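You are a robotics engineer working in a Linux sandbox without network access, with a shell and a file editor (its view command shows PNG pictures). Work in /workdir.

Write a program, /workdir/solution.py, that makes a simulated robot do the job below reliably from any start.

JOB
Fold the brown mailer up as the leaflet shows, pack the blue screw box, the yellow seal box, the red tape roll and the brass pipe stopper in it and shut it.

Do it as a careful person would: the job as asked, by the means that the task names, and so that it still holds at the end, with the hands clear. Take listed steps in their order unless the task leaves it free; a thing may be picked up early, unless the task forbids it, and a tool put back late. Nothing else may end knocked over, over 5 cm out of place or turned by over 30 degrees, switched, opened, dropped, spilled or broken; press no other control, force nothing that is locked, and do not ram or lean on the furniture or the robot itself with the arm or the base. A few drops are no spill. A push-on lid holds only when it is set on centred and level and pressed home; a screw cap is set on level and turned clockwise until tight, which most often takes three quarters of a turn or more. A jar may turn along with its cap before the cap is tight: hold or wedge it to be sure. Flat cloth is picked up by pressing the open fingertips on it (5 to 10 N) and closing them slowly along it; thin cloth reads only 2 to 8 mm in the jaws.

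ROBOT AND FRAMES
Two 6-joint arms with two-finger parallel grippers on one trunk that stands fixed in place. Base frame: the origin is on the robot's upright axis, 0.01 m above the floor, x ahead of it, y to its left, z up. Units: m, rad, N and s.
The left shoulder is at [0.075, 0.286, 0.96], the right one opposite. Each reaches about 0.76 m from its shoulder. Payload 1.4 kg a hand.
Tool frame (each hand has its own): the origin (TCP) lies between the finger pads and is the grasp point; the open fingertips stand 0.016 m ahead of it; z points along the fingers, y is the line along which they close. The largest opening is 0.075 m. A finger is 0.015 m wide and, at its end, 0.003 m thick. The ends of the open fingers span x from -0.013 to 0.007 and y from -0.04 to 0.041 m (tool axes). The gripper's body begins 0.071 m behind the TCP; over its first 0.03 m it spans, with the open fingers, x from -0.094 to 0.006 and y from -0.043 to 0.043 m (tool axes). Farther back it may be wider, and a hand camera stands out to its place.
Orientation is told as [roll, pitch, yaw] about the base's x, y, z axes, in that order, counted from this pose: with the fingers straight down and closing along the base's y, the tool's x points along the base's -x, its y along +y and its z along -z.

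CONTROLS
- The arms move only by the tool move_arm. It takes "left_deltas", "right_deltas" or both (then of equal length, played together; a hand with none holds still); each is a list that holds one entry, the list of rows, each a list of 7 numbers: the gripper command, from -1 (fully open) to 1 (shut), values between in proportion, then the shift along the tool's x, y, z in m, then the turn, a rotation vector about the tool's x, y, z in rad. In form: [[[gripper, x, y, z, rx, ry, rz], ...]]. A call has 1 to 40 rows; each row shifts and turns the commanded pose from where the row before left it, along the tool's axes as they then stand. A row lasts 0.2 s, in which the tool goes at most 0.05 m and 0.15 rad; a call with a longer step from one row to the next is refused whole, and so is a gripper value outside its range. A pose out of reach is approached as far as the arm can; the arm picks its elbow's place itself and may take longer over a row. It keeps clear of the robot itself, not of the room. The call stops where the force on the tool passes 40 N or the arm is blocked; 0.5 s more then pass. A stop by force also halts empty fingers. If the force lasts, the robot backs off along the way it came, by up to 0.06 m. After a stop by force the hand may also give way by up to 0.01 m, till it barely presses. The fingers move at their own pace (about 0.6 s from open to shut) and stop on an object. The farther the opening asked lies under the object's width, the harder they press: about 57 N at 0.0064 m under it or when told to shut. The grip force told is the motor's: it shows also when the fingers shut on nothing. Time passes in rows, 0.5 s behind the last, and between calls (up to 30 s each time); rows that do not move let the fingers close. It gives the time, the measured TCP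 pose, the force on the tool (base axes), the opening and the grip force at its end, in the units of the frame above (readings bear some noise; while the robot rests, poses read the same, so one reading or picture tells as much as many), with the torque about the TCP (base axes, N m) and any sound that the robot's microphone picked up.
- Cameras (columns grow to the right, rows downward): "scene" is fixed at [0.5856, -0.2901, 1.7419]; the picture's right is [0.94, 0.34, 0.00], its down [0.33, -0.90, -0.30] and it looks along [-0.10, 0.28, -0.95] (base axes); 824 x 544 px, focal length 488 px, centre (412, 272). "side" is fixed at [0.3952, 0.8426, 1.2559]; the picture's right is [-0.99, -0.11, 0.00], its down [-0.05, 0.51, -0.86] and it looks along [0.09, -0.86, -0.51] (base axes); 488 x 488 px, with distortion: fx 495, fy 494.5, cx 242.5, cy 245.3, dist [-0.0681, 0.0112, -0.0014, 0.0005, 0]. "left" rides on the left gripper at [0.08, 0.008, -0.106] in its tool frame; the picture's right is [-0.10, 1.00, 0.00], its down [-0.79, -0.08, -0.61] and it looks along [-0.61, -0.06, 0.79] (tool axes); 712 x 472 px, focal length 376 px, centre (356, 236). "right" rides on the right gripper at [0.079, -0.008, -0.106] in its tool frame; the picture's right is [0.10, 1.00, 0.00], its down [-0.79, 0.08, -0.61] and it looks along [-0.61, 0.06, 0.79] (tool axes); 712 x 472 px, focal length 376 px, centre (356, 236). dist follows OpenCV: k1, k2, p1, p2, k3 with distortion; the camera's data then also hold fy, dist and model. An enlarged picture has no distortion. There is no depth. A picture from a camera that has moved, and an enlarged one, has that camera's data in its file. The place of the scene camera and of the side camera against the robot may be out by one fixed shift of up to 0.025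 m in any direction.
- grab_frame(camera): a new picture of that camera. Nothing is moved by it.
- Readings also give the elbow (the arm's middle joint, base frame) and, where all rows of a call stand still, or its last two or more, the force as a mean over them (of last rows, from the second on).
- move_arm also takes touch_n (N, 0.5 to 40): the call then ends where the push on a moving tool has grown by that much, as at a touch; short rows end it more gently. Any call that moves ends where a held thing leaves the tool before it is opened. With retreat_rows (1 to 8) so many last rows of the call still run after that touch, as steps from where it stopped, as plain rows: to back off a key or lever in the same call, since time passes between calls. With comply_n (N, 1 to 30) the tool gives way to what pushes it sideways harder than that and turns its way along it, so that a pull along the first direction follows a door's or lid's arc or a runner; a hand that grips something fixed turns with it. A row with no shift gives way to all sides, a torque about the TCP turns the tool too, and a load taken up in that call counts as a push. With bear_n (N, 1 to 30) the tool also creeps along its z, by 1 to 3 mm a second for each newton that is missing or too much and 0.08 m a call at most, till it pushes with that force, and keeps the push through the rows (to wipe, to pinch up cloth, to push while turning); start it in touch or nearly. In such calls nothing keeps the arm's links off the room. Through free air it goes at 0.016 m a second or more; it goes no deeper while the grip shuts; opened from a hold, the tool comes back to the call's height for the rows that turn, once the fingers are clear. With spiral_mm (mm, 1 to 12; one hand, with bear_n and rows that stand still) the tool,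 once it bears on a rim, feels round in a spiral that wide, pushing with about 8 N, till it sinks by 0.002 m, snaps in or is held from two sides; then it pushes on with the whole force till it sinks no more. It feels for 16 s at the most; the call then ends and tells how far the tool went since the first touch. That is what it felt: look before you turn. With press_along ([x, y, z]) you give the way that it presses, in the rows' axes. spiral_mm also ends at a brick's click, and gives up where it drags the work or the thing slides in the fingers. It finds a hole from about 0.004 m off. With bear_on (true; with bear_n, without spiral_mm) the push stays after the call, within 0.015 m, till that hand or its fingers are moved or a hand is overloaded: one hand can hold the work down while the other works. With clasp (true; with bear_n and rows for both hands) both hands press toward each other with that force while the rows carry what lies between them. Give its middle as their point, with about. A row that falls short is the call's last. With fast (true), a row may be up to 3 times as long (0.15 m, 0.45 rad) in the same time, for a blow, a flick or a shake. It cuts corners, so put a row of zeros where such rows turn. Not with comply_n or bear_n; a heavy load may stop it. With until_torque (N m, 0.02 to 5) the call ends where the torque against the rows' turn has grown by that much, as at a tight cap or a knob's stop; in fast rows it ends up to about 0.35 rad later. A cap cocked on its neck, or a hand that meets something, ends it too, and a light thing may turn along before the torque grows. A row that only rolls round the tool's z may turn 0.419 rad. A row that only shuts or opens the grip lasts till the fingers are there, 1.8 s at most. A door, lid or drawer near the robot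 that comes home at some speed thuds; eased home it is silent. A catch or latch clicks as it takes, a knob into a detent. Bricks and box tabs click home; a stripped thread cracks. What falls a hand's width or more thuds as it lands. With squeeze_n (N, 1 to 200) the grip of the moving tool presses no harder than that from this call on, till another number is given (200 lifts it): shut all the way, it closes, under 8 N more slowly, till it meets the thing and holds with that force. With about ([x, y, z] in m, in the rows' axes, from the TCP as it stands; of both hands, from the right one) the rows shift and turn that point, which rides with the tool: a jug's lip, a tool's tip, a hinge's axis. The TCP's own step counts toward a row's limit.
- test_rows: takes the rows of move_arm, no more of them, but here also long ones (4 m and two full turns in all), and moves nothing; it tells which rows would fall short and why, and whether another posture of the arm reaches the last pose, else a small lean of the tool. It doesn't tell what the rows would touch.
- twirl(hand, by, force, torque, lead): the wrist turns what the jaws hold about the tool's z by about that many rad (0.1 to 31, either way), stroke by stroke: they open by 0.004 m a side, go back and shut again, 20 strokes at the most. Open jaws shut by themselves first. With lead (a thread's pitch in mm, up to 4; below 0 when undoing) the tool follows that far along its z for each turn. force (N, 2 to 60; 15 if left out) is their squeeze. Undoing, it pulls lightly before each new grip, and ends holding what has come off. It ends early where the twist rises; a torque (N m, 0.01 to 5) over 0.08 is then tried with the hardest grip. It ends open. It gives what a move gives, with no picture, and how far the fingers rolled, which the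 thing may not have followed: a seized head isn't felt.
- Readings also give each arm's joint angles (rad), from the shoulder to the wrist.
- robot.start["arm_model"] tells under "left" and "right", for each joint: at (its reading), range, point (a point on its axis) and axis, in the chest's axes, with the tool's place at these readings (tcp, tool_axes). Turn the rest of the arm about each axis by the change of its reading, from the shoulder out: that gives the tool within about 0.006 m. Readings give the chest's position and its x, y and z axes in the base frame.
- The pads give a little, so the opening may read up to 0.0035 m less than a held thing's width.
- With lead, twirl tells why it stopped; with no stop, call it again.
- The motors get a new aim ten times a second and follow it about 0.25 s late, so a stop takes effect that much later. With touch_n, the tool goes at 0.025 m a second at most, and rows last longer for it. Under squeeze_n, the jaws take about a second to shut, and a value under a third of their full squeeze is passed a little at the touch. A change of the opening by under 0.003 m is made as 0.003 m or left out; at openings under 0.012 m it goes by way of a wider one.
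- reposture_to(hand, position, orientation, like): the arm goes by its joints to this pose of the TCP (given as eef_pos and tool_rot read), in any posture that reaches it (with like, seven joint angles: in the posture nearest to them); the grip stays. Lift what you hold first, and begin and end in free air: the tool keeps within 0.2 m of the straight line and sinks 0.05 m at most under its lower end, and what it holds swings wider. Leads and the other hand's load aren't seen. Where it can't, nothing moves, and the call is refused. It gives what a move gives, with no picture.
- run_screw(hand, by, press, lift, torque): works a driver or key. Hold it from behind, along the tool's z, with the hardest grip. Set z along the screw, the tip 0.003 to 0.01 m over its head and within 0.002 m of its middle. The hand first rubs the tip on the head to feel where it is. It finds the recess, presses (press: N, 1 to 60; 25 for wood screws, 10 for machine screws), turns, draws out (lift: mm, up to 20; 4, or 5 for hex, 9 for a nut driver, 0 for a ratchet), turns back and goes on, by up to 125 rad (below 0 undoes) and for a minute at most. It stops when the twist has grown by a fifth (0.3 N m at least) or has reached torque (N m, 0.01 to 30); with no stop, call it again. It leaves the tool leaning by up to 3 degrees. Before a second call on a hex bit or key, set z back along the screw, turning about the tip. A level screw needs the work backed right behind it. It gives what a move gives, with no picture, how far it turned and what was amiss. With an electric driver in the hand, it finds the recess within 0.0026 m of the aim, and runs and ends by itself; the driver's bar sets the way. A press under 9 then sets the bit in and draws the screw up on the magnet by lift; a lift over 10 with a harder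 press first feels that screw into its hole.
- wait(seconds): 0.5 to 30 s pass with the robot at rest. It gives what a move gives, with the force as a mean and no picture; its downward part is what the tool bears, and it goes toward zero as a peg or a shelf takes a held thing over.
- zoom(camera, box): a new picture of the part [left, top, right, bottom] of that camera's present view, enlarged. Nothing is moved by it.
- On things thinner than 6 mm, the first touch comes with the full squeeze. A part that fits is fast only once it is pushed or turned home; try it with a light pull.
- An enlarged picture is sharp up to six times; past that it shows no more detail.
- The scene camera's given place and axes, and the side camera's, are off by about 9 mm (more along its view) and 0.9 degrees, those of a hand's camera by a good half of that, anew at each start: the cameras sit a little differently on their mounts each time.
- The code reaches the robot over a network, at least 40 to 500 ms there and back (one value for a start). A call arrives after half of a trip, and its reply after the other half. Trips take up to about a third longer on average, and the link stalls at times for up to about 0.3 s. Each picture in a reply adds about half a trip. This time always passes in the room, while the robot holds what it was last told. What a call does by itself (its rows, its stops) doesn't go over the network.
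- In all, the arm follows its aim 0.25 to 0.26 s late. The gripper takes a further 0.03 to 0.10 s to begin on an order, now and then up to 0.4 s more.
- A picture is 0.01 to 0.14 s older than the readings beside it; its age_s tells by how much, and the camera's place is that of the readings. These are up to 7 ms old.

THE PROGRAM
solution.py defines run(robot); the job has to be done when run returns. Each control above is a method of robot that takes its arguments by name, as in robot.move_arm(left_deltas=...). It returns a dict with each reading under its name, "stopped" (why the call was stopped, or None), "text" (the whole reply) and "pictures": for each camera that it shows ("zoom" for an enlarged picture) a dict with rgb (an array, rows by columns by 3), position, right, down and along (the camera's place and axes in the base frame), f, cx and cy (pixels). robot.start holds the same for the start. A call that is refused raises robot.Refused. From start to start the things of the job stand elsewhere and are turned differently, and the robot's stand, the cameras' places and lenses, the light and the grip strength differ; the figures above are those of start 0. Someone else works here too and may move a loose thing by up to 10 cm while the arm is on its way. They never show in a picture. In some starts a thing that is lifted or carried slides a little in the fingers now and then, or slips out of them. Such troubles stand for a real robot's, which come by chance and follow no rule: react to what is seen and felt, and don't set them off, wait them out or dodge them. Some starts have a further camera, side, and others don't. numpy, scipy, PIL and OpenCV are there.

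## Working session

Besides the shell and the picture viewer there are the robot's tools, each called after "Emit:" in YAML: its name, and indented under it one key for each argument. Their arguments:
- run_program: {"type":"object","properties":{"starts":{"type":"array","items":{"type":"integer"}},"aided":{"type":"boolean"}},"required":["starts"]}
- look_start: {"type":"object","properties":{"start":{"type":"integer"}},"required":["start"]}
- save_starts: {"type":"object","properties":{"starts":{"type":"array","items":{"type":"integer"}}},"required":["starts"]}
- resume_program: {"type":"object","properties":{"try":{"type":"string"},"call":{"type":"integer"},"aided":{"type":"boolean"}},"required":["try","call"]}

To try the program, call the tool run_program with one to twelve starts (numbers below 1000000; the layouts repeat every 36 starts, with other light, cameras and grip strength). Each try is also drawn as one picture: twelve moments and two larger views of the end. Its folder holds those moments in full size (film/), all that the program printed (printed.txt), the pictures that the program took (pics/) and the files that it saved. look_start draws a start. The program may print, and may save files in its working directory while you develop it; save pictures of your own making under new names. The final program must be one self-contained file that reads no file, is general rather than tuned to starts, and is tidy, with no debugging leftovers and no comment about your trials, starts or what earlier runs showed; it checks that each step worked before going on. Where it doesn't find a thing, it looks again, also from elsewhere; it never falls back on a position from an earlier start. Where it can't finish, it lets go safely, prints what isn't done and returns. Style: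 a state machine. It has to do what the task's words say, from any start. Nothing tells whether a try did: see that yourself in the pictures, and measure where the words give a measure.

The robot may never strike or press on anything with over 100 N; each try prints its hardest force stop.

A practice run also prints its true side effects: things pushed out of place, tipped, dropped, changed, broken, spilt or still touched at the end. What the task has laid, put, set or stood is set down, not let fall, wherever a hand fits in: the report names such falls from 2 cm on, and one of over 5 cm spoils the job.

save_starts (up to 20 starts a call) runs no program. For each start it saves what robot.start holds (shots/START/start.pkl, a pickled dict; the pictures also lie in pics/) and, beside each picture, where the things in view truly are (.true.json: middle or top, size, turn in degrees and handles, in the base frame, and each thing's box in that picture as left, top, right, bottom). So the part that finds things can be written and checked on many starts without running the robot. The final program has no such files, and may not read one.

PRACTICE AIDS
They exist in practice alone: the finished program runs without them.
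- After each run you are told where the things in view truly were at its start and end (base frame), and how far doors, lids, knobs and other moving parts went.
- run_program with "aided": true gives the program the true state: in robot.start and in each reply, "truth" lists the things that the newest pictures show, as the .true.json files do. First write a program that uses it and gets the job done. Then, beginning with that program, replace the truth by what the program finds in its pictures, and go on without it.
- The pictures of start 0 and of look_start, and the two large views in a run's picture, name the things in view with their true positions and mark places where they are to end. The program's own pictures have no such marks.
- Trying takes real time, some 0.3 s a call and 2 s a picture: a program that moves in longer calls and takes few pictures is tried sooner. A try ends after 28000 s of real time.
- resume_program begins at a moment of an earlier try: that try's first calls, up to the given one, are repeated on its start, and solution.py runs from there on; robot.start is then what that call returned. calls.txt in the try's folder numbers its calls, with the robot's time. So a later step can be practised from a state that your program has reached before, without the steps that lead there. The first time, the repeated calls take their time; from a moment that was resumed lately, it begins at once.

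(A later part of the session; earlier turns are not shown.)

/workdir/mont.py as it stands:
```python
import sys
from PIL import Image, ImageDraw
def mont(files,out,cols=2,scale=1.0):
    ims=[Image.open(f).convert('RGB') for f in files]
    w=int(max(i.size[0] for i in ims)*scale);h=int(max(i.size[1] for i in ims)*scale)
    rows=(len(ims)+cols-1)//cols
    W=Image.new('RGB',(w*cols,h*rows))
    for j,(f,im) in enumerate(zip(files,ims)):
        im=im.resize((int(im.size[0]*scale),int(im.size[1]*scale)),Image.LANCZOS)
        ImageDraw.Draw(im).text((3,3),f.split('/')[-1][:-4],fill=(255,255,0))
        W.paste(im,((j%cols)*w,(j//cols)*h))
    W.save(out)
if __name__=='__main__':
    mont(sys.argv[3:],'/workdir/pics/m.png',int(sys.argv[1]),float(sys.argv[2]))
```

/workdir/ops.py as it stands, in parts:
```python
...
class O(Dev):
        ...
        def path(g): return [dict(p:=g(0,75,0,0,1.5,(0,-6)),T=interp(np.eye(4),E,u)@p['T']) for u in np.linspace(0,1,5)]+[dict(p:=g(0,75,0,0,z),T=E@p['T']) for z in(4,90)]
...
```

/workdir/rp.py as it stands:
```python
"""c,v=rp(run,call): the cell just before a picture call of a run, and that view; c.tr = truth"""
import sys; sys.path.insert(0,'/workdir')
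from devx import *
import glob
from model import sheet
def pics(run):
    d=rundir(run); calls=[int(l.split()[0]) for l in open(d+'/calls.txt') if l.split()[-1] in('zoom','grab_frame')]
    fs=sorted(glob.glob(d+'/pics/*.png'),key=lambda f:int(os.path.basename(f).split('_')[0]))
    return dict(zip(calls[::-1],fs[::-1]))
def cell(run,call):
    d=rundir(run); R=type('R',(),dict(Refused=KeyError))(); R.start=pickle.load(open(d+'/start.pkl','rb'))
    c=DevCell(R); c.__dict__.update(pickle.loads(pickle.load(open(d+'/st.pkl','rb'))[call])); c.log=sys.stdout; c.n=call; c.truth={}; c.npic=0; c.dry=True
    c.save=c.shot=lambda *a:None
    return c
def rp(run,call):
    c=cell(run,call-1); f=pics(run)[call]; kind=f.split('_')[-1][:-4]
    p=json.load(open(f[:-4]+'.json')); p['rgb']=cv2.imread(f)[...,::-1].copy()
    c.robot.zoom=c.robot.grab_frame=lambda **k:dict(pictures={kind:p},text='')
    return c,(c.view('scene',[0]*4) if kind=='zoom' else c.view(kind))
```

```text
truly, at the end (base frame, m): brown mailer middle [0.366, 0.028, 0.744], turned -95.0 degrees; blue screw box middle [0.393, 0.074, 0.753], turned 173.0 degrees; brown mailer inside top [0.37, 0.028, 0.745], turned -95.0 degrees; yellow seal box middle [0.387, -0.011, 0.753], turned 175.0 degrees; red tape roll middle [0.355, 0.037, 0.753], turned 130.0 degrees; brass pipe stopper middle [0.342, -0.012, 0.755], turned 114.0 degrees; brown mailer left front ear middle [0.343, 0.121, 0.775], turned to 89.5 degrees (shut 90.0, open 0.0); brown mailer left wall top middle [0.374, 0.118, 0.809], turned to 91.0 degrees (shut 90.0, open 0.0); brown mailer left outer wall middle [0.375, 0.121, 0.776], turned to 89.6 degrees (shut 90.0, open 0.0); brown mailer left inner wall middle [0.374, 0.114, 0.777], turned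 to 88.4 degrees (shut 90.0, open 0.0); brown mailer left lid wing middle [0.374, 0.104, 0.783], turned to 103.2 degrees (shut 90.0, open 0.0); brown mailer left back ear middle [0.405, 0.115, 0.774], turned to 89.5 degrees (shut 90.0, open 0.0); brown mailer right wall top middle [0.357, -0.062, 0.809], turned to 89.3 degrees (shut 90.0, open 0.0); brown mailer front wall middle [0.309, 0.033, 0.776], turned to 89.3 degrees (shut 90.0, open 0.0); brown mailer tuck flap middle [0.312, 0.033, 0.775], turned to 88.3 degrees (shut 90.0, open 0.0); brown mailer right front ear middle [0.326, -0.059, 0.775], turned to 89.5 degrees (shut 90.0, open 0.0)
truly, parts that move: brown mailer back wall turns from 90 (shut) to 0 (open) degrees: -0 at the start, -0.1 to 91.1 on the way, 91.1 at the end; brown mailer right back ear turns from 90 (shut) to 0 (open) degrees: 0 at the start, 0 to 168.5 on the way, 89.5 at the end; brown mailer right outer wall turns from 90 (shut) to 0 (open) degrees: -0 at the start, -0.1 to 90.4 on the way, 89.6 at the end; brown mailer right lid wing turns from 90 (shut) to 0 (open) degrees: 0 at the start, 0 to 172 on the way, 101.9 at the end; brown mailer lid turns from 90 (shut) to 0 (open) degrees: -0 at the start, -1.4 to 91.3 on the way, 91.3 at the end; brown mailer right wall top turns from 90 (shut) to 0 (open) degrees: 0 at the start, -3.7 to 91.4 on the way, 89.3 at the end; brown mailer right inner wall turns from 90 (shut) to 0 (open) degrees: 0 at the start, 0 to 140.1 on the way, 90.1 at the end; brown mailer right front ear turns from 90 (shut) to 0 (open) degrees: -0 at the start, -24.3 to 159.2 on the way, 89.5 at the end
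The mailer is folded, packed and shut.

start 1046: the program ran to its end; ended at 1554 s after 496 calls; force stops 0; side effects: none; picture: runs/157_start1046/film.png
truly, at the start (base frame, m): brown mailer middle [0.42, 0.111, 0.746], turned -30.0 degrees; blue screw box middle [0.725, -0.186, 0.756], turned 20.0 degrees; brown mailer inside top [0.422, 0.115, 0.747], turned -30.0 degrees; yellow seal box middle [0.65, -0.148, 0.756], turned 20.0 degrees; red tape roll middle [0.681, -0.266, 0.756], turned 16.0 degrees; brass pipe stopper middle [0.755, -0.254, 0.758], turned 16.0 degrees; brown mailer left front ear middle [0.277, 0.092, 0.746], turned to -0.0 degrees (shut 90.0, open 0.0); brown mailer left outer wall middle [0.311, 0.174, 0.746], turned to -0.0 degrees (shut 90.0, open 0.0); brown mailer left wall top middle [0.28, 0.191, 0.746], turned to 0.0 degrees (shut 90.0, open 0.0); brown mailer front wall middle [0.376, 0.034, 0.746], turned to 0.0 degrees (shut 90.0, open 0.0); brown mailer left inner wall middle [0.249, 0.209, 0.746], turned to 0.0 degrees (shut 90.0, open 0.0); brown mailer left back ear middle [0.364, 0.244, 0.746], turned to 0.0 degrees (shut 90.0, open 0.0); brown mailer back wall middle [0.465, 0.189, 0.746], turned to -0.0 degrees (shut 90.0, open 0.0); brown mailer right front ear middle [0.477, -0.022, 0.746], turned to -0.0 degrees (shut 90.0, open 0.0); brown mailer left lid wing middle [0.416, 0.317, 0.746], turned to 0.0 degrees (shut 90.0, open 0.0); brown mailer right outer wall middle [0.53, 0.049, 0.746], turned to -0.0 degrees (shut 90.0, open 0.0)
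truly, at the end (base frame, m): brown mailer middle [0.362, 0.046, 0.746], turned -98.0 degrees; blue screw box middle [0.392, 0.086, 0.755], turned -8.0 degrees; brown mailer inside top [0.366, 0.046, 0.747], turned -98.0 degrees; yellow seal box middle [0.393, 0.009, 0.755], turned -98.0 degrees; red tape roll middle [0.337, 0.016, 0.755], turned 14.0 degrees; brass pipe stopper middle [0.343, 0.096, 0.757], turned -8.0 degrees; brown mailer left front ear middle [0.343, 0.14, 0.777], turned to 89.5 degrees (shut 90.0, open 0.0); brown mailer left wall top middle [0.375, 0.136, 0.811], turned to 89.9 degrees (shut 90.0, open 0.0); brown mailer left outer wall middle [0.375, 0.139, 0.779], turned to 89.6 degrees (shut 90.0, open 0.0); brown mailer left inner wall middle [0.374, 0.132, 0.779], turned to 89.5 degrees (shut 90.0, open 0.0); brown mailer left lid wing middle [0.374, 0.122, 0.785], turned to 103.2 degrees (shut 90.0, open 0.0); brown mailer right wall top middle [0.349, -0.043, 0.811], turned to 90.5 degrees (shut 90.0, open 0.0); brown mailer left back ear middle [0.405, 0.131, 0.776], turned to 89.5 degrees (shut 90.0, open 0.0); brown mailer right front ear middle [0.318, -0.039, 0.777], turned to 89.5 degrees (shut 90.0, open 0.0); brown mailer right outer wall middle [0.349, -0.046, 0.779], turned to 89.6 degrees (shut 90.0, open 0.0); brown mailer front wall middle [0.306, 0.054, 0.778], turned to 89.2 degrees (shut 90.0, open 0.0)
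truly, parts that move: brown mailer left front ear turns from 90 (shut) to 0 (open) degrees: -0 at the start, -26.2 to 159.5 on the way, 89.5 at the end; brown mailer left outer wall turns from 90 (shut) to 0 (open) degrees: -0 at the start, -0.1 to 90.4 on the way, 89.6 at the end; brown mailer left wall top turns from 90 (shut) to 0 (open) degrees: 0 at the start, -3.4 to 91.2 on the way, 89.9 at the end; brown mailer front wall turns from 90 (shut) to 0 (open) degrees: 0 at the start, 0 to 147.5 on the way, 89.2 at the end; brown mailer left inner wall turns from 90 (shut) to 0 (open) degrees: 0 at the start, -0.3 to 129.2 on the way, 89.5 at the end; brown mailer left back ear turns from 90 (shut) to 0 (open) degrees: 0 at the start, 0 to 156 on the way, 89.5 at the end; brown mailer back wall turns from 90 (shut) to 0 (open) degrees: -0 at the start, -0.3 to 91.2 on the way, 91.2 at the end; brown mailer right front ear turns from 90 (shut) to 0 (open) degrees: -0 at the start, -26.2 to 158.9 on the way, 89.5 at the end
The mailer is folded, packed and shut.

start 1047: the program ran to its end; ended at 1868 s after 598 calls; force stops 0; side effects: none; picture: runs/157_start1047/film.png
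truly, at the start (base frame, m): brown mailer middle [0.297, 0.175, 0.749], turned -25.0 degrees; blue screw box middle [0.579, -0.061, 0.76], turned 146.0 degrees; brown mailer inside top [0.298, 0.178, 0.751], turned -25.0 degrees; yellow seal box middle [0.594, -0.144, 0.76], turned 146.0 degrees; red tape roll middle [0.67, -0.049, 0.76], turned 142.0 degrees; brass pipe stopper middle [0.616, 0.003, 0.762], turned 142.0 degrees; brown mailer front wall middle [0.259, 0.095, 0.749], turned to 0.0 degrees (shut 90.0, open 0.0); brown mailer back wall middle [0.335, 0.255, 0.749], turned to -0.0 degrees (shut 90.0, open 0.0); brown mailer left outer wall middle [0.183, 0.229, 0.749], turned to -0.0 degrees (shut 90.0, open 0.0); brown mailer right outer wall middle [0.411, 0.121, 0.749], turned to -0.0 degrees (shut 90.0, open 0.0); brown mailer left front ear middle [0.155, 0.145, 0.749], turned to -0.0 degrees (shut 90.0, open 0.0); brown mailer right front ear middle [0.363, 0.046, 0.749], turned to -0.0 degrees (shut 90.0, open 0.0); brown mailer left back ear middle [0.23, 0.303, 0.749], turned to 0.0 degrees (shut 90.0, open 0.0); brown mailer right back ear middle [0.438, 0.205, 0.749], turned to 0.0 degrees (shut 90.0, open 0.0); brown mailer left wall top middle [0.15, 0.244, 0.749], turned to 0.0 degrees (shut 90.0, open 0.0); brown mailer right wall top middle [0.443, 0.106, 0.749], turned to 0.0 degrees (shut 90.0, open 0.0)
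truly, at the end (base frame, m): brown mailer middle [0.368, 0.05, 0.749], turned -97.0 degrees; blue screw box middle [0.388, 0.092, 0.759], turned 173.0 degrees; brown mailer inside top [0.372, 0.049, 0.751], turned -97.0 degrees; yellow seal box middle [0.384, 0.004, 0.759], turned 174.0 degrees; red tape roll middle [0.35, 0.055, 0.759], turned 149.0 degrees; brass pipe stopper middle [0.34, 0.006, 0.761], turned 115.0 degrees; brown mailer left wall top middle [0.379, 0.139, 0.814], turned to 89.6 degrees (shut 90.0, open 0.0); brown mailer left outer wall middle [0.38, 0.143, 0.782], turned to 89.6 degrees (shut 90.0, open 0.0); brown mailer left inner wall middle [0.379, 0.136, 0.782], turned to 89.8 degrees (shut 90.0, open 0.0); brown mailer left lid wing middle [0.379, 0.126, 0.789], turned to 103.2 degrees (shut 90.0, open 0.0); brown mailer left back ear middle [0.41, 0.136, 0.78], turned to 89.5 degrees (shut 90.0, open 0.0); brown mailer front wall middle [0.312, 0.057, 0.782], turned to 89.2 degrees (shut 90.0, open 0.0); brown mailer tuck flap middle [0.315, 0.056, 0.781], turned to 88.3 degrees (shut 90.0, open 0.0); brown mailer right wall top middle [0.357, -0.04, 0.814], turned to 90.4 degrees (shut 90.0, open 0.0); brown mailer right outer wall middle [0.357, -0.043, 0.782], turned to 89.6 degrees (shut 90.0, open 0.0); brown mailer lid middle [0.369, 0.05, 0.812], turned to 91.3 degrees (shut 90.0, open 0.0)
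truly, parts that move: brown mailer front wall turns from 90 (shut) to 0 (open) degrees: 0 at the start, 0 to 147.2 on the way, 89.2 at the end; brown mailer back wall turns from 90 (shut) to 0 (open) degrees: -0 at the start, -0.2 to 91.1 on the way, 91.1 at the end; brown mailer left outer wall turns from 90 (shut) to 0 (open) degrees: -0 at the start, -0.4 to 90.5 on the way, 89.6 at the end; brown mailer right outer wall turns from 90 (shut) to 0 (open) degrees: -0 at the start, -0.1 to 90.4 on the way, 89.6 at the end; brown mailer left front ear turns from 90 (shut) to 0 (open) degrees: -0 at the start, -25.2 to 160 on the way, 89.5 at the end; brown mailer right front ear turns from 90 (shut) to 0 (open) degrees: -0 at the start, -25.2 to 159.2 on the way, 89.5 at the end; brown mailer left back ear turns from 90 (shut) to 0 (open) degrees: 0 at the start, 0 to 158.1 on the way, 89.5 at the end; brown mailer right back ear turns from 90 (shut) to 0 (open) degrees: 0 at the start, 0 to 168 on the way, 89.5 at the end
The mailer is folded, packed and shut.

start 1048: the program ran to its end; ended at 1829 s after 590 calls; force stops 0; side effects: none; picture: runs/157_start1048/film.png
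truly, at the start (base frame, m): brown mailer middle [0.328, 0.239, 0.761], turned -35.0 degrees; blue screw box middle [0.665, 0.048, 0.772], turned -95.0 degrees; brown mailer inside top [0.33, 0.242, 0.763], turned -35.0 degrees; yellow seal box middle [0.731, 0.101, 0.772], turned -95.0 degrees; red tape roll middle [0.611, 0.122, 0.772], turned -99.0 degrees; brass pipe stopper middle [0.592, 0.05, 0.774], turned -99.0 degrees; brown mailer front wall middle [0.277, 0.166, 0.761], turned to 0.0 degrees (shut 90.0, open 0.0); brown mailer back wall middle [0.38, 0.311, 0.761], turned to -0.0 degrees (shut 90.0, open 0.0); brown mailer right outer wall middle [0.431, 0.166, 0.761], turned to -0.0 degrees (shut 90.0, open 0.0); brown mailer left outer wall middle [0.225, 0.311, 0.761], turned to -0.0 degrees (shut 90.0, open 0.0); brown mailer right front ear middle [0.371, 0.101, 0.761], turned to -0.0 degrees (shut 90.0, open 0.0); brown mailer left front ear middle [0.184, 0.234, 0.761], turned to -0.0 degrees (shut 90.0, open 0.0); brown mailer right back ear middle [0.473, 0.244, 0.761], turned to 0.0 degrees (shut 90.0, open 0.0); brown mailer left back ear middle [0.285, 0.377, 0.761], turned to 0.0 degrees (shut 90.0, open 0.0); brown mailer right wall top middle [0.46, 0.145, 0.761], turned to 0.0 degrees (shut 90.0, open 0.0); brown mailer left wall top middle [0.196, 0.332, 0.761], turned to 0.0 degrees (shut 90.0, open 0.0)
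truly, at the end (base frame, m): brown mailer middle [0.373, 0.128, 0.761], turned -95.0 degrees; blue screw box middle [0.39, 0.169, 0.771], turned -6.0 degrees; brown mailer inside top [0.377, 0.127, 0.763], turned -95.0 degrees; yellow seal box middle [0.396, 0.089, 0.771], turned -94.0 degrees; red tape roll middle [0.349, 0.092, 0.771], turned -6.0 degrees; brass pipe stopper middle [0.344, 0.173, 0.773], turned -125.0 degrees; brown mailer left front ear middle [0.349, 0.22, 0.793], turned to 89.5 degrees (shut 90.0, open 0.0); brown mailer left wall top middle [0.381, 0.218, 0.826], turned to 89.8 degrees (shut 90.0, open 0.0); brown mailer left outer wall middle [0.381, 0.221, 0.794], turned to 89.6 degrees (shut 90.0, open 0.0); brown mailer left inner wall middle [0.38, 0.214, 0.794], turned to 89.6 degrees (shut 90.0, open 0.0); brown mailer left lid wing middle [0.381, 0.204, 0.801], turned to 103.2 degrees (shut 90.0, open 0.0); brown mailer front wall middle [0.317, 0.132, 0.794], turned to 89.3 degrees (shut 90.0, open 0.0); brown mailer tuck flap middle [0.32, 0.132, 0.793], turned to 88.3 degrees (shut 90.0, open 0.0); brown mailer left back ear middle [0.411, 0.215, 0.792], turned to 89.5 degrees (shut 90.0, open 0.0); brown mailer lid middle [0.374, 0.128, 0.824], turned to 91.3 degrees (shut 90.0, open 0.0); brown mailer back wall middle [0.429, 0.123, 0.794], turned to 91.1 degrees (shut 90.0, open 0.0)
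truly, parts that move: brown mailer front wall turns from 90 (shut) to 0 (open) degrees: 0 at the start, 0 to 146.2 on the way, 89.3 at the end; brown mailer back wall turns from 90 (shut) to 0 (open) degrees: -0 at the start, -0.1 to 91.1 on the way, 91.1 at the end; brown mailer right outer wall turns from 90 (shut) to 0 (open) degrees: -0 at the start, -0.1 to 90.4 on the way, 89.6 at the end; brown mailer left outer wall turns from 90 (shut) to 0 (open) degrees: -0 at the start, -0.4 to 90.4 on the way, 89.6 at the end; brown mailer right front ear turns from 90 (shut) to 0 (open) degrees: -0 at the start, -22.6 to 158.1 on the way, 89.5 at the end; brown mailer left front ear turns from 90 (shut) to 0 (open) degrees: -0 at the start, -22.6 to 160.3 on the way, 89.5 at the end; brown mailer right back ear turns from 90 (shut) to 0 (open) degrees: 0 at the start, 0 to 168.9 on the way, 89.5 at the end; brown mailer left back ear turns from 90 (shut) to 0 (open) degrees: 0 at the start, 0 to 154.6 on the way, 89.5 at the end
The mailer is folded, packed and shut.

start 1049: the program ran to its end; ended at 2274 s after 684 calls; force stops 0; side effects: none; picture: runs/157_start1049/film.png
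truly, at the start (base frame, m): brown mailer middle [0.301, 0.061, 0.745], turned -64.0 degrees; blue screw box middle [0.519, -0.175, 0.755], turned 111.0 degrees; brown mailer inside top [0.304, 0.062, 0.746], turned -64.0 degrees; yellow seal box middle [0.482, -0.25, 0.755], turned 111.0 degrees; red tape roll middle [0.6, -0.217, 0.755], turned 107.0 degrees; brass pipe stopper middle [0.586, -0.144, 0.757], turned 107.0 degrees; brown mailer back wall middle [0.381, 0.1, 0.745], turned to -0.0 degrees (shut 90.0, open 0.0); brown mailer left outer wall middle [0.245, 0.173, 0.745], turned to -0.0 degrees (shut 90.0, open 0.0); brown mailer left back ear middle [0.328, 0.203, 0.745], turned to 0.0 degrees (shut 90.0, open 0.0); brown mailer front wall middle [0.222, 0.021, 0.745], turned to 0.0 degrees (shut 90.0, open 0.0); brown mailer right back ear middle [0.431, -0.003, 0.745], turned to 0.0 degrees (shut 90.0, open 0.0); brown mailer right outer wall middle [0.357, -0.052, 0.745], turned to -0.0 degrees (shut 90.0, open 0.0); brown mailer lid middle [0.459, 0.139, 0.745], turned to -0.0 degrees (shut 90.0, open 0.0); brown mailer left wall top middle [0.229, 0.205, 0.745], turned to 0.0 degrees (shut 90.0, open 0.0); brown mailer left front ear middle [0.171, 0.124, 0.745], turned to -0.0 degrees (shut 90.0, open 0.0); brown mailer left lid wing middle [0.412, 0.234, 0.745], turned to 0.0 degrees (shut 90.0, open 0.0)
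truly, at the end (base frame, m): brown mailer middle [0.343, 0.04, 0.745], turned -96.0 degrees; blue screw box middle [0.372, 0.083, 0.754], turned 172.0 degrees; brown mailer inside top [0.347, 0.039, 0.746], turned -96.0 degrees; yellow seal box middle [0.367, 0.001, 0.754], turned 175.0 degrees; red tape roll middle [0.326, 0.048, 0.754], turned 114.0 degrees; brass pipe stopper middle [0.317, -0.001, 0.756], turned 115.0 degrees; brown mailer left front ear middle [0.321, 0.133, 0.776], turned to 89.5 degrees (shut 90.0, open 0.0); brown mailer left wall top middle [0.353, 0.129, 0.81], turned to 89.7 degrees (shut 90.0, open 0.0); brown mailer left outer wall middle [0.353, 0.133, 0.778], turned to 89.6 degrees (shut 90.0, open 0.0); brown mailer left inner wall middle [0.352, 0.126, 0.778], turned to 89.6 degrees (shut 90.0, open 0.0); brown mailer left lid wing middle [0.352, 0.116, 0.784], turned to 103.2 degrees (shut 90.0, open 0.0); brown mailer left back ear middle [0.383, 0.126, 0.776], turned to 89.5 degrees (shut 90.0, open 0.0); brown mailer front wall middle [0.287, 0.046, 0.777], turned to 89.4 degrees (shut 90.0, open 0.0); brown mailer tuck flap middle [0.29, 0.045, 0.776], turned to 88.2 degrees (shut 90.0, open 0.0); brown mailer lid middle [0.344, 0.04, 0.808], turned to 91.4 degrees (shut 90.0, open 0.0)
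truly, parts that move: brown mailer back wall turns from 90 (shut) to 0 (open) degrees: -0 at the start, -0 to 91 on the way, 91 at the end; brown mailer left outer wall turns from 90 (shut) to 0 (open) degrees: -0 at the start, -0.1 to 90.5 on the way, 89.6 at the end; brown mailer left back ear turns from 90 (shut) to 0 (open) degrees: 0 at the start, 0 to 163.3 on the way, 89.5 at the end; brown mailer front wall turns from 90 (shut) to 0 (open) degrees: 0 at the start, 0 to 146.8 on the way, 89.4 at the end; brown mailer right back ear turns from 90 (shut) to 0 (open) degrees: 0 at the start, 0 to 162.5 on the way, 89.5 at the end; brown mailer right outer wall turns from 90 (shut) to 0 (open) degrees: -0 at the start, -0.1 to 90.5 on the way, 89.6 at the end; brown mailer lid turns from 90 (shut) to 0 (open) degrees: -0 at the start, -1.5 to 91.5 on the way, 91.4 at the end; brown mailer left wall top turns from 90 (shut) to 0 (open) degrees: 0 at the start, -3.9 to 91.2 on the way, 89.7 at the end
The mailer is folded, packed and shut.
```

```bash
cd /workdir; python3 - <<'F'
import sys; sys.path.insert(0,'/workdir')
from rp import *
P=pics('157/1043'); ks=sorted(P); print(' '.join(f'{k}:{os.path.basename(P[k])[:-4]}' for k in ks[-46:]))
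F
grep -v "move_arm$\|zoom$\|grab_frame$\|wait$" runs/157_start1043/calls.txt | head
```

```text
474:533_left 477:536_left 488:547_zoom 489:548_zoom 490:549_scene 491:550_zoom 492:551_zoom 493:552_zoom 494:553_side 495:554_zoom 497:556_left 500:559_left 503:562_left 514:573_zoom 515:574_zoom 516:575_scene 517:576_side 518:577_zoom 520:579_left 523:582_left 526:585_left 541:600_zoom 542:601_zoom 543:602_scene 544:603_side 545:604_zoom 547:606_left 550:609_left 553:612_left 564:623_zoom 565:624_zoom 567:626_left 570:629_left 581:641_zoom 582:642_zoom 583:643_zoom 585:645_right 591:651_zoom 592:652_zoom 599:659_zoom 610:671_zoom 622:683_zoom 628:690_zoom 648:710_zoom 654:717_zoom 655:718_zoom
```

View /workdir/runs/157_start1043/film.png

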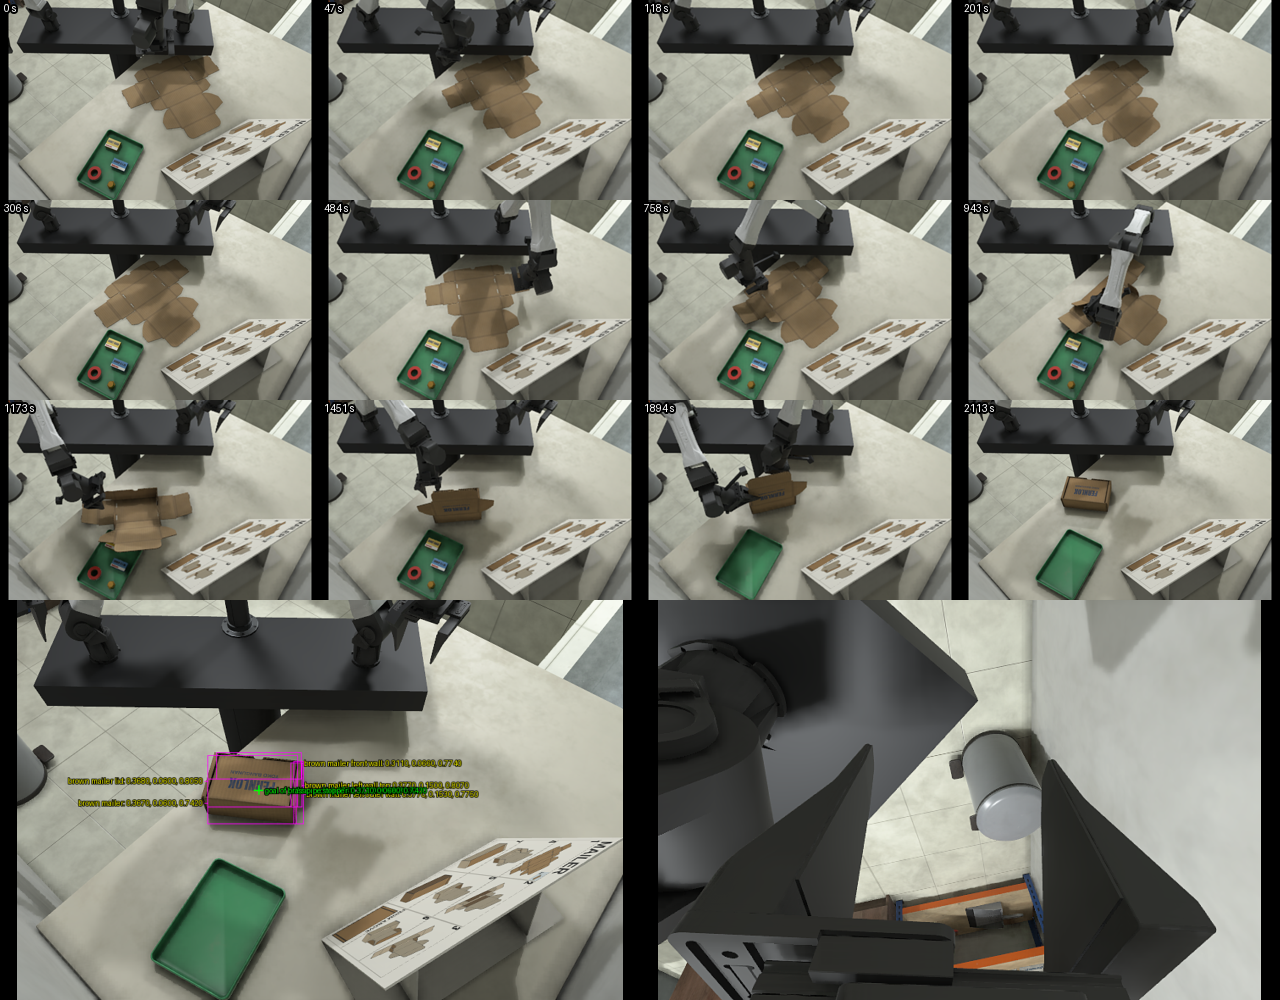

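```bash
cd /workdir && cmp solution.py final_v20.py && P=runs/157_start1043/pics; python3 mont.py 3 0.55 $P/556_left.png $P/579_left.png $P/585_left.png $P/606_left.png $P/626_left.png $P/645_right.png; sed -n '526,582p' runs/157_start1043/calls.txt | awk '{printf "%s:%s%s ",$1,$2,substr($4,1,1)}'
```

```text
526:1660.8g 527:1661.9m 528:1663.1m 529:1665.5m 530:1668.5m 531:1670.0m 532:1671.9m 533:1677.5m 534:1681.6m 535:1687.2m 536:1689.1m 537:1691.8m 538:1693.8m 539:1695.6m 540:1701.5m 541:1701.8z 542:1702.5z 543:1704.4g 544:1704.9g 545:1705.4z 546:1712.9m 547:1713.2g 548:1719.4m 549:1727.4m 550:1727.7g 551:1730.8m 552:1732.1m 553:1732.3g 554:1733.5m 555:1734.8m 556:1737.2m 557:1740.1m 558:1741.8m 559:1743.6m 560:1748.9m 561:1752.3m 562:1756.3m 563:1762.6m 564:1762.9z 565:1763.6z 566:1771.3m 567:1771.7g 568:1775.2m 569:1776.5m 570:1776.8g 571:1777.9m 572:1779.2m 573:1781.8m 574:1784.0m 575:1785.7m 576:1787.6m 577:1792.7m 578:1796.2m 579:1800.1m 580:1806.5m 581:1806.8z 582:1807.3z 
```

View /workdir/pics/m.png

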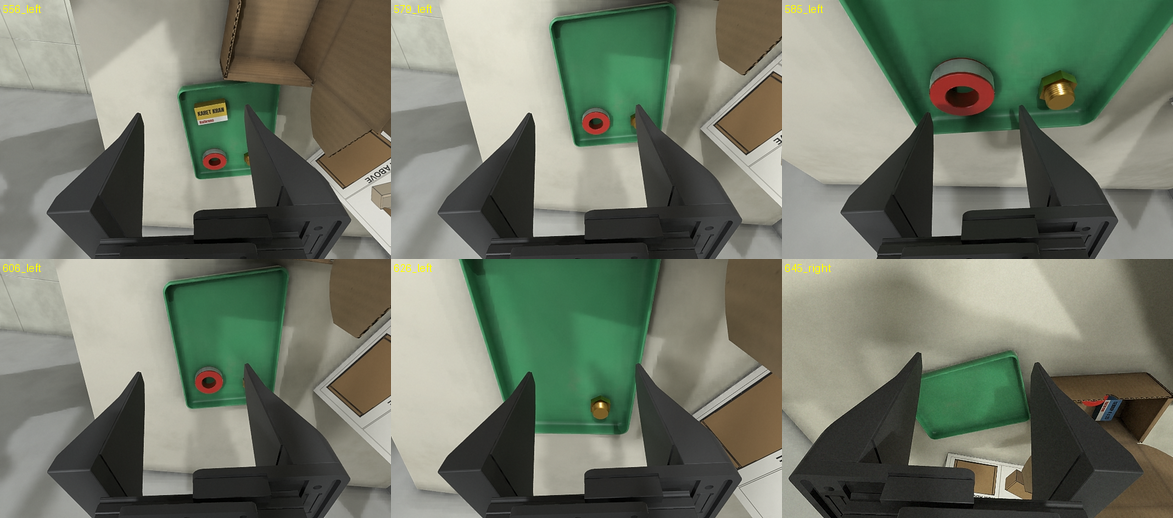

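```bash
cd /workdir && python3 - <<'F'
import cv2,numpy as np
T=[]
for n in range(1040,1050):
    im=cv2.resize(cv2.imread(f'runs/157_start{n}/film.png')[400:600,960:1280],(320,200)); cv2.putText(im,str(n),(240,190),0,.7,(0,255,255),2); T.append(im)
a=cv2.imread('runs/157_start1043/pics/645_right.png')[195:345,472:712]; T.append(cv2.resize(cv2.convertScaleAbs(a,alpha=1.8),(320,200),interpolation=cv2.INTER_CUBIC))
T.append(cv2.resize(cv2.imread('runs/157_start1043/pics/603_side.png'),(320,200),interpolation=cv2.INTER_AREA))
cv2.imwrite('pics/ends157.png',np.vstack([np.hstack(T[i:i+4]) for i in (0,4,8)]))
F
cmp solution.py final_v20.py && cmp solution.py runs/157_start1043/solution.py && echo "solution.py is the tested file"; grep -n "^import\|^from" solution.py; grep -n -i "open(\|pickle\|imwrite\|truth\|self\.p(\|self\.see(\|debug\|TODO\|trial\|run [0-9]\|start [0-9]" solution.py; grep -n "print(" solution.py
```

```text
solution.py is the tested file
5:import re
6:from contextlib import suppress
7:from dataclasses import dataclass, field, replace
8:from functools import cache
9:from heapq import heapify, heappop, heappush
10:from itertools import combinations, islice, product
12:import cv2
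13:import numpy as np
14:from scipy import ndimage
15:from scipy.optimize import least_squares
16:from scipy.spatial import ConvexHull
17:from scipy.spatial.distance import cdist
18:from scipy.spatial.transform import Rotation
2465:                print(f'Setback in {state.__name__}: {setback}')
2469:                    print('Not done:', state.__name__.replace('_', ' '), 'and all that follows it.')
2471:        print('The mailer is folded, packed and shut.')
```

View /workdir/pics/ends157.png

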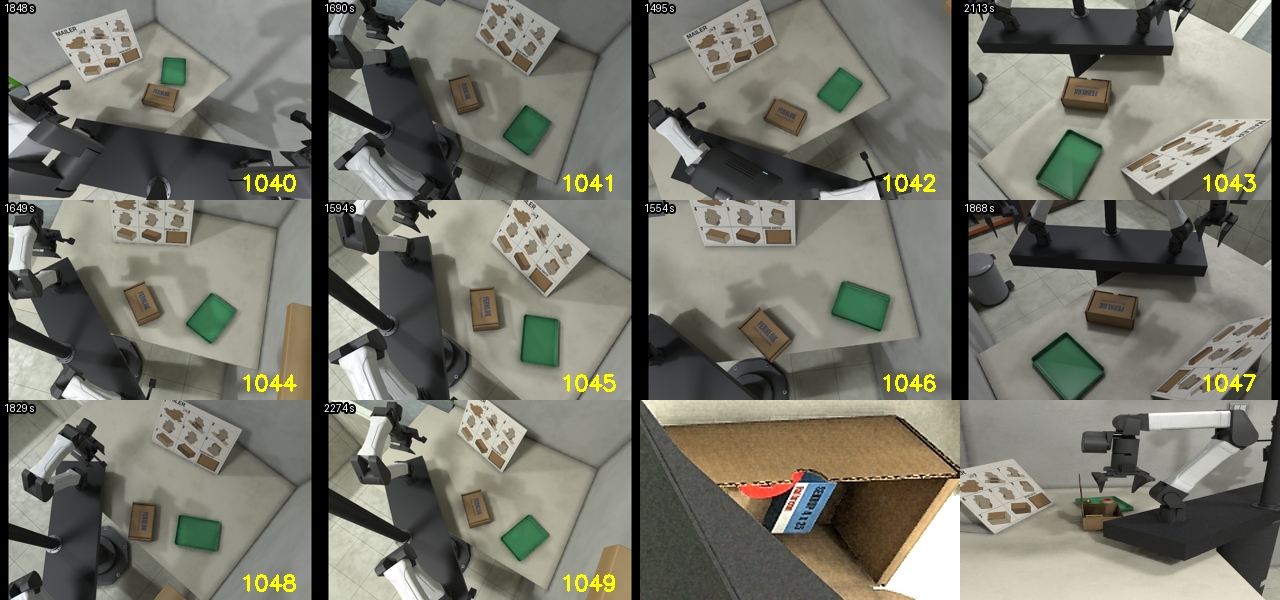

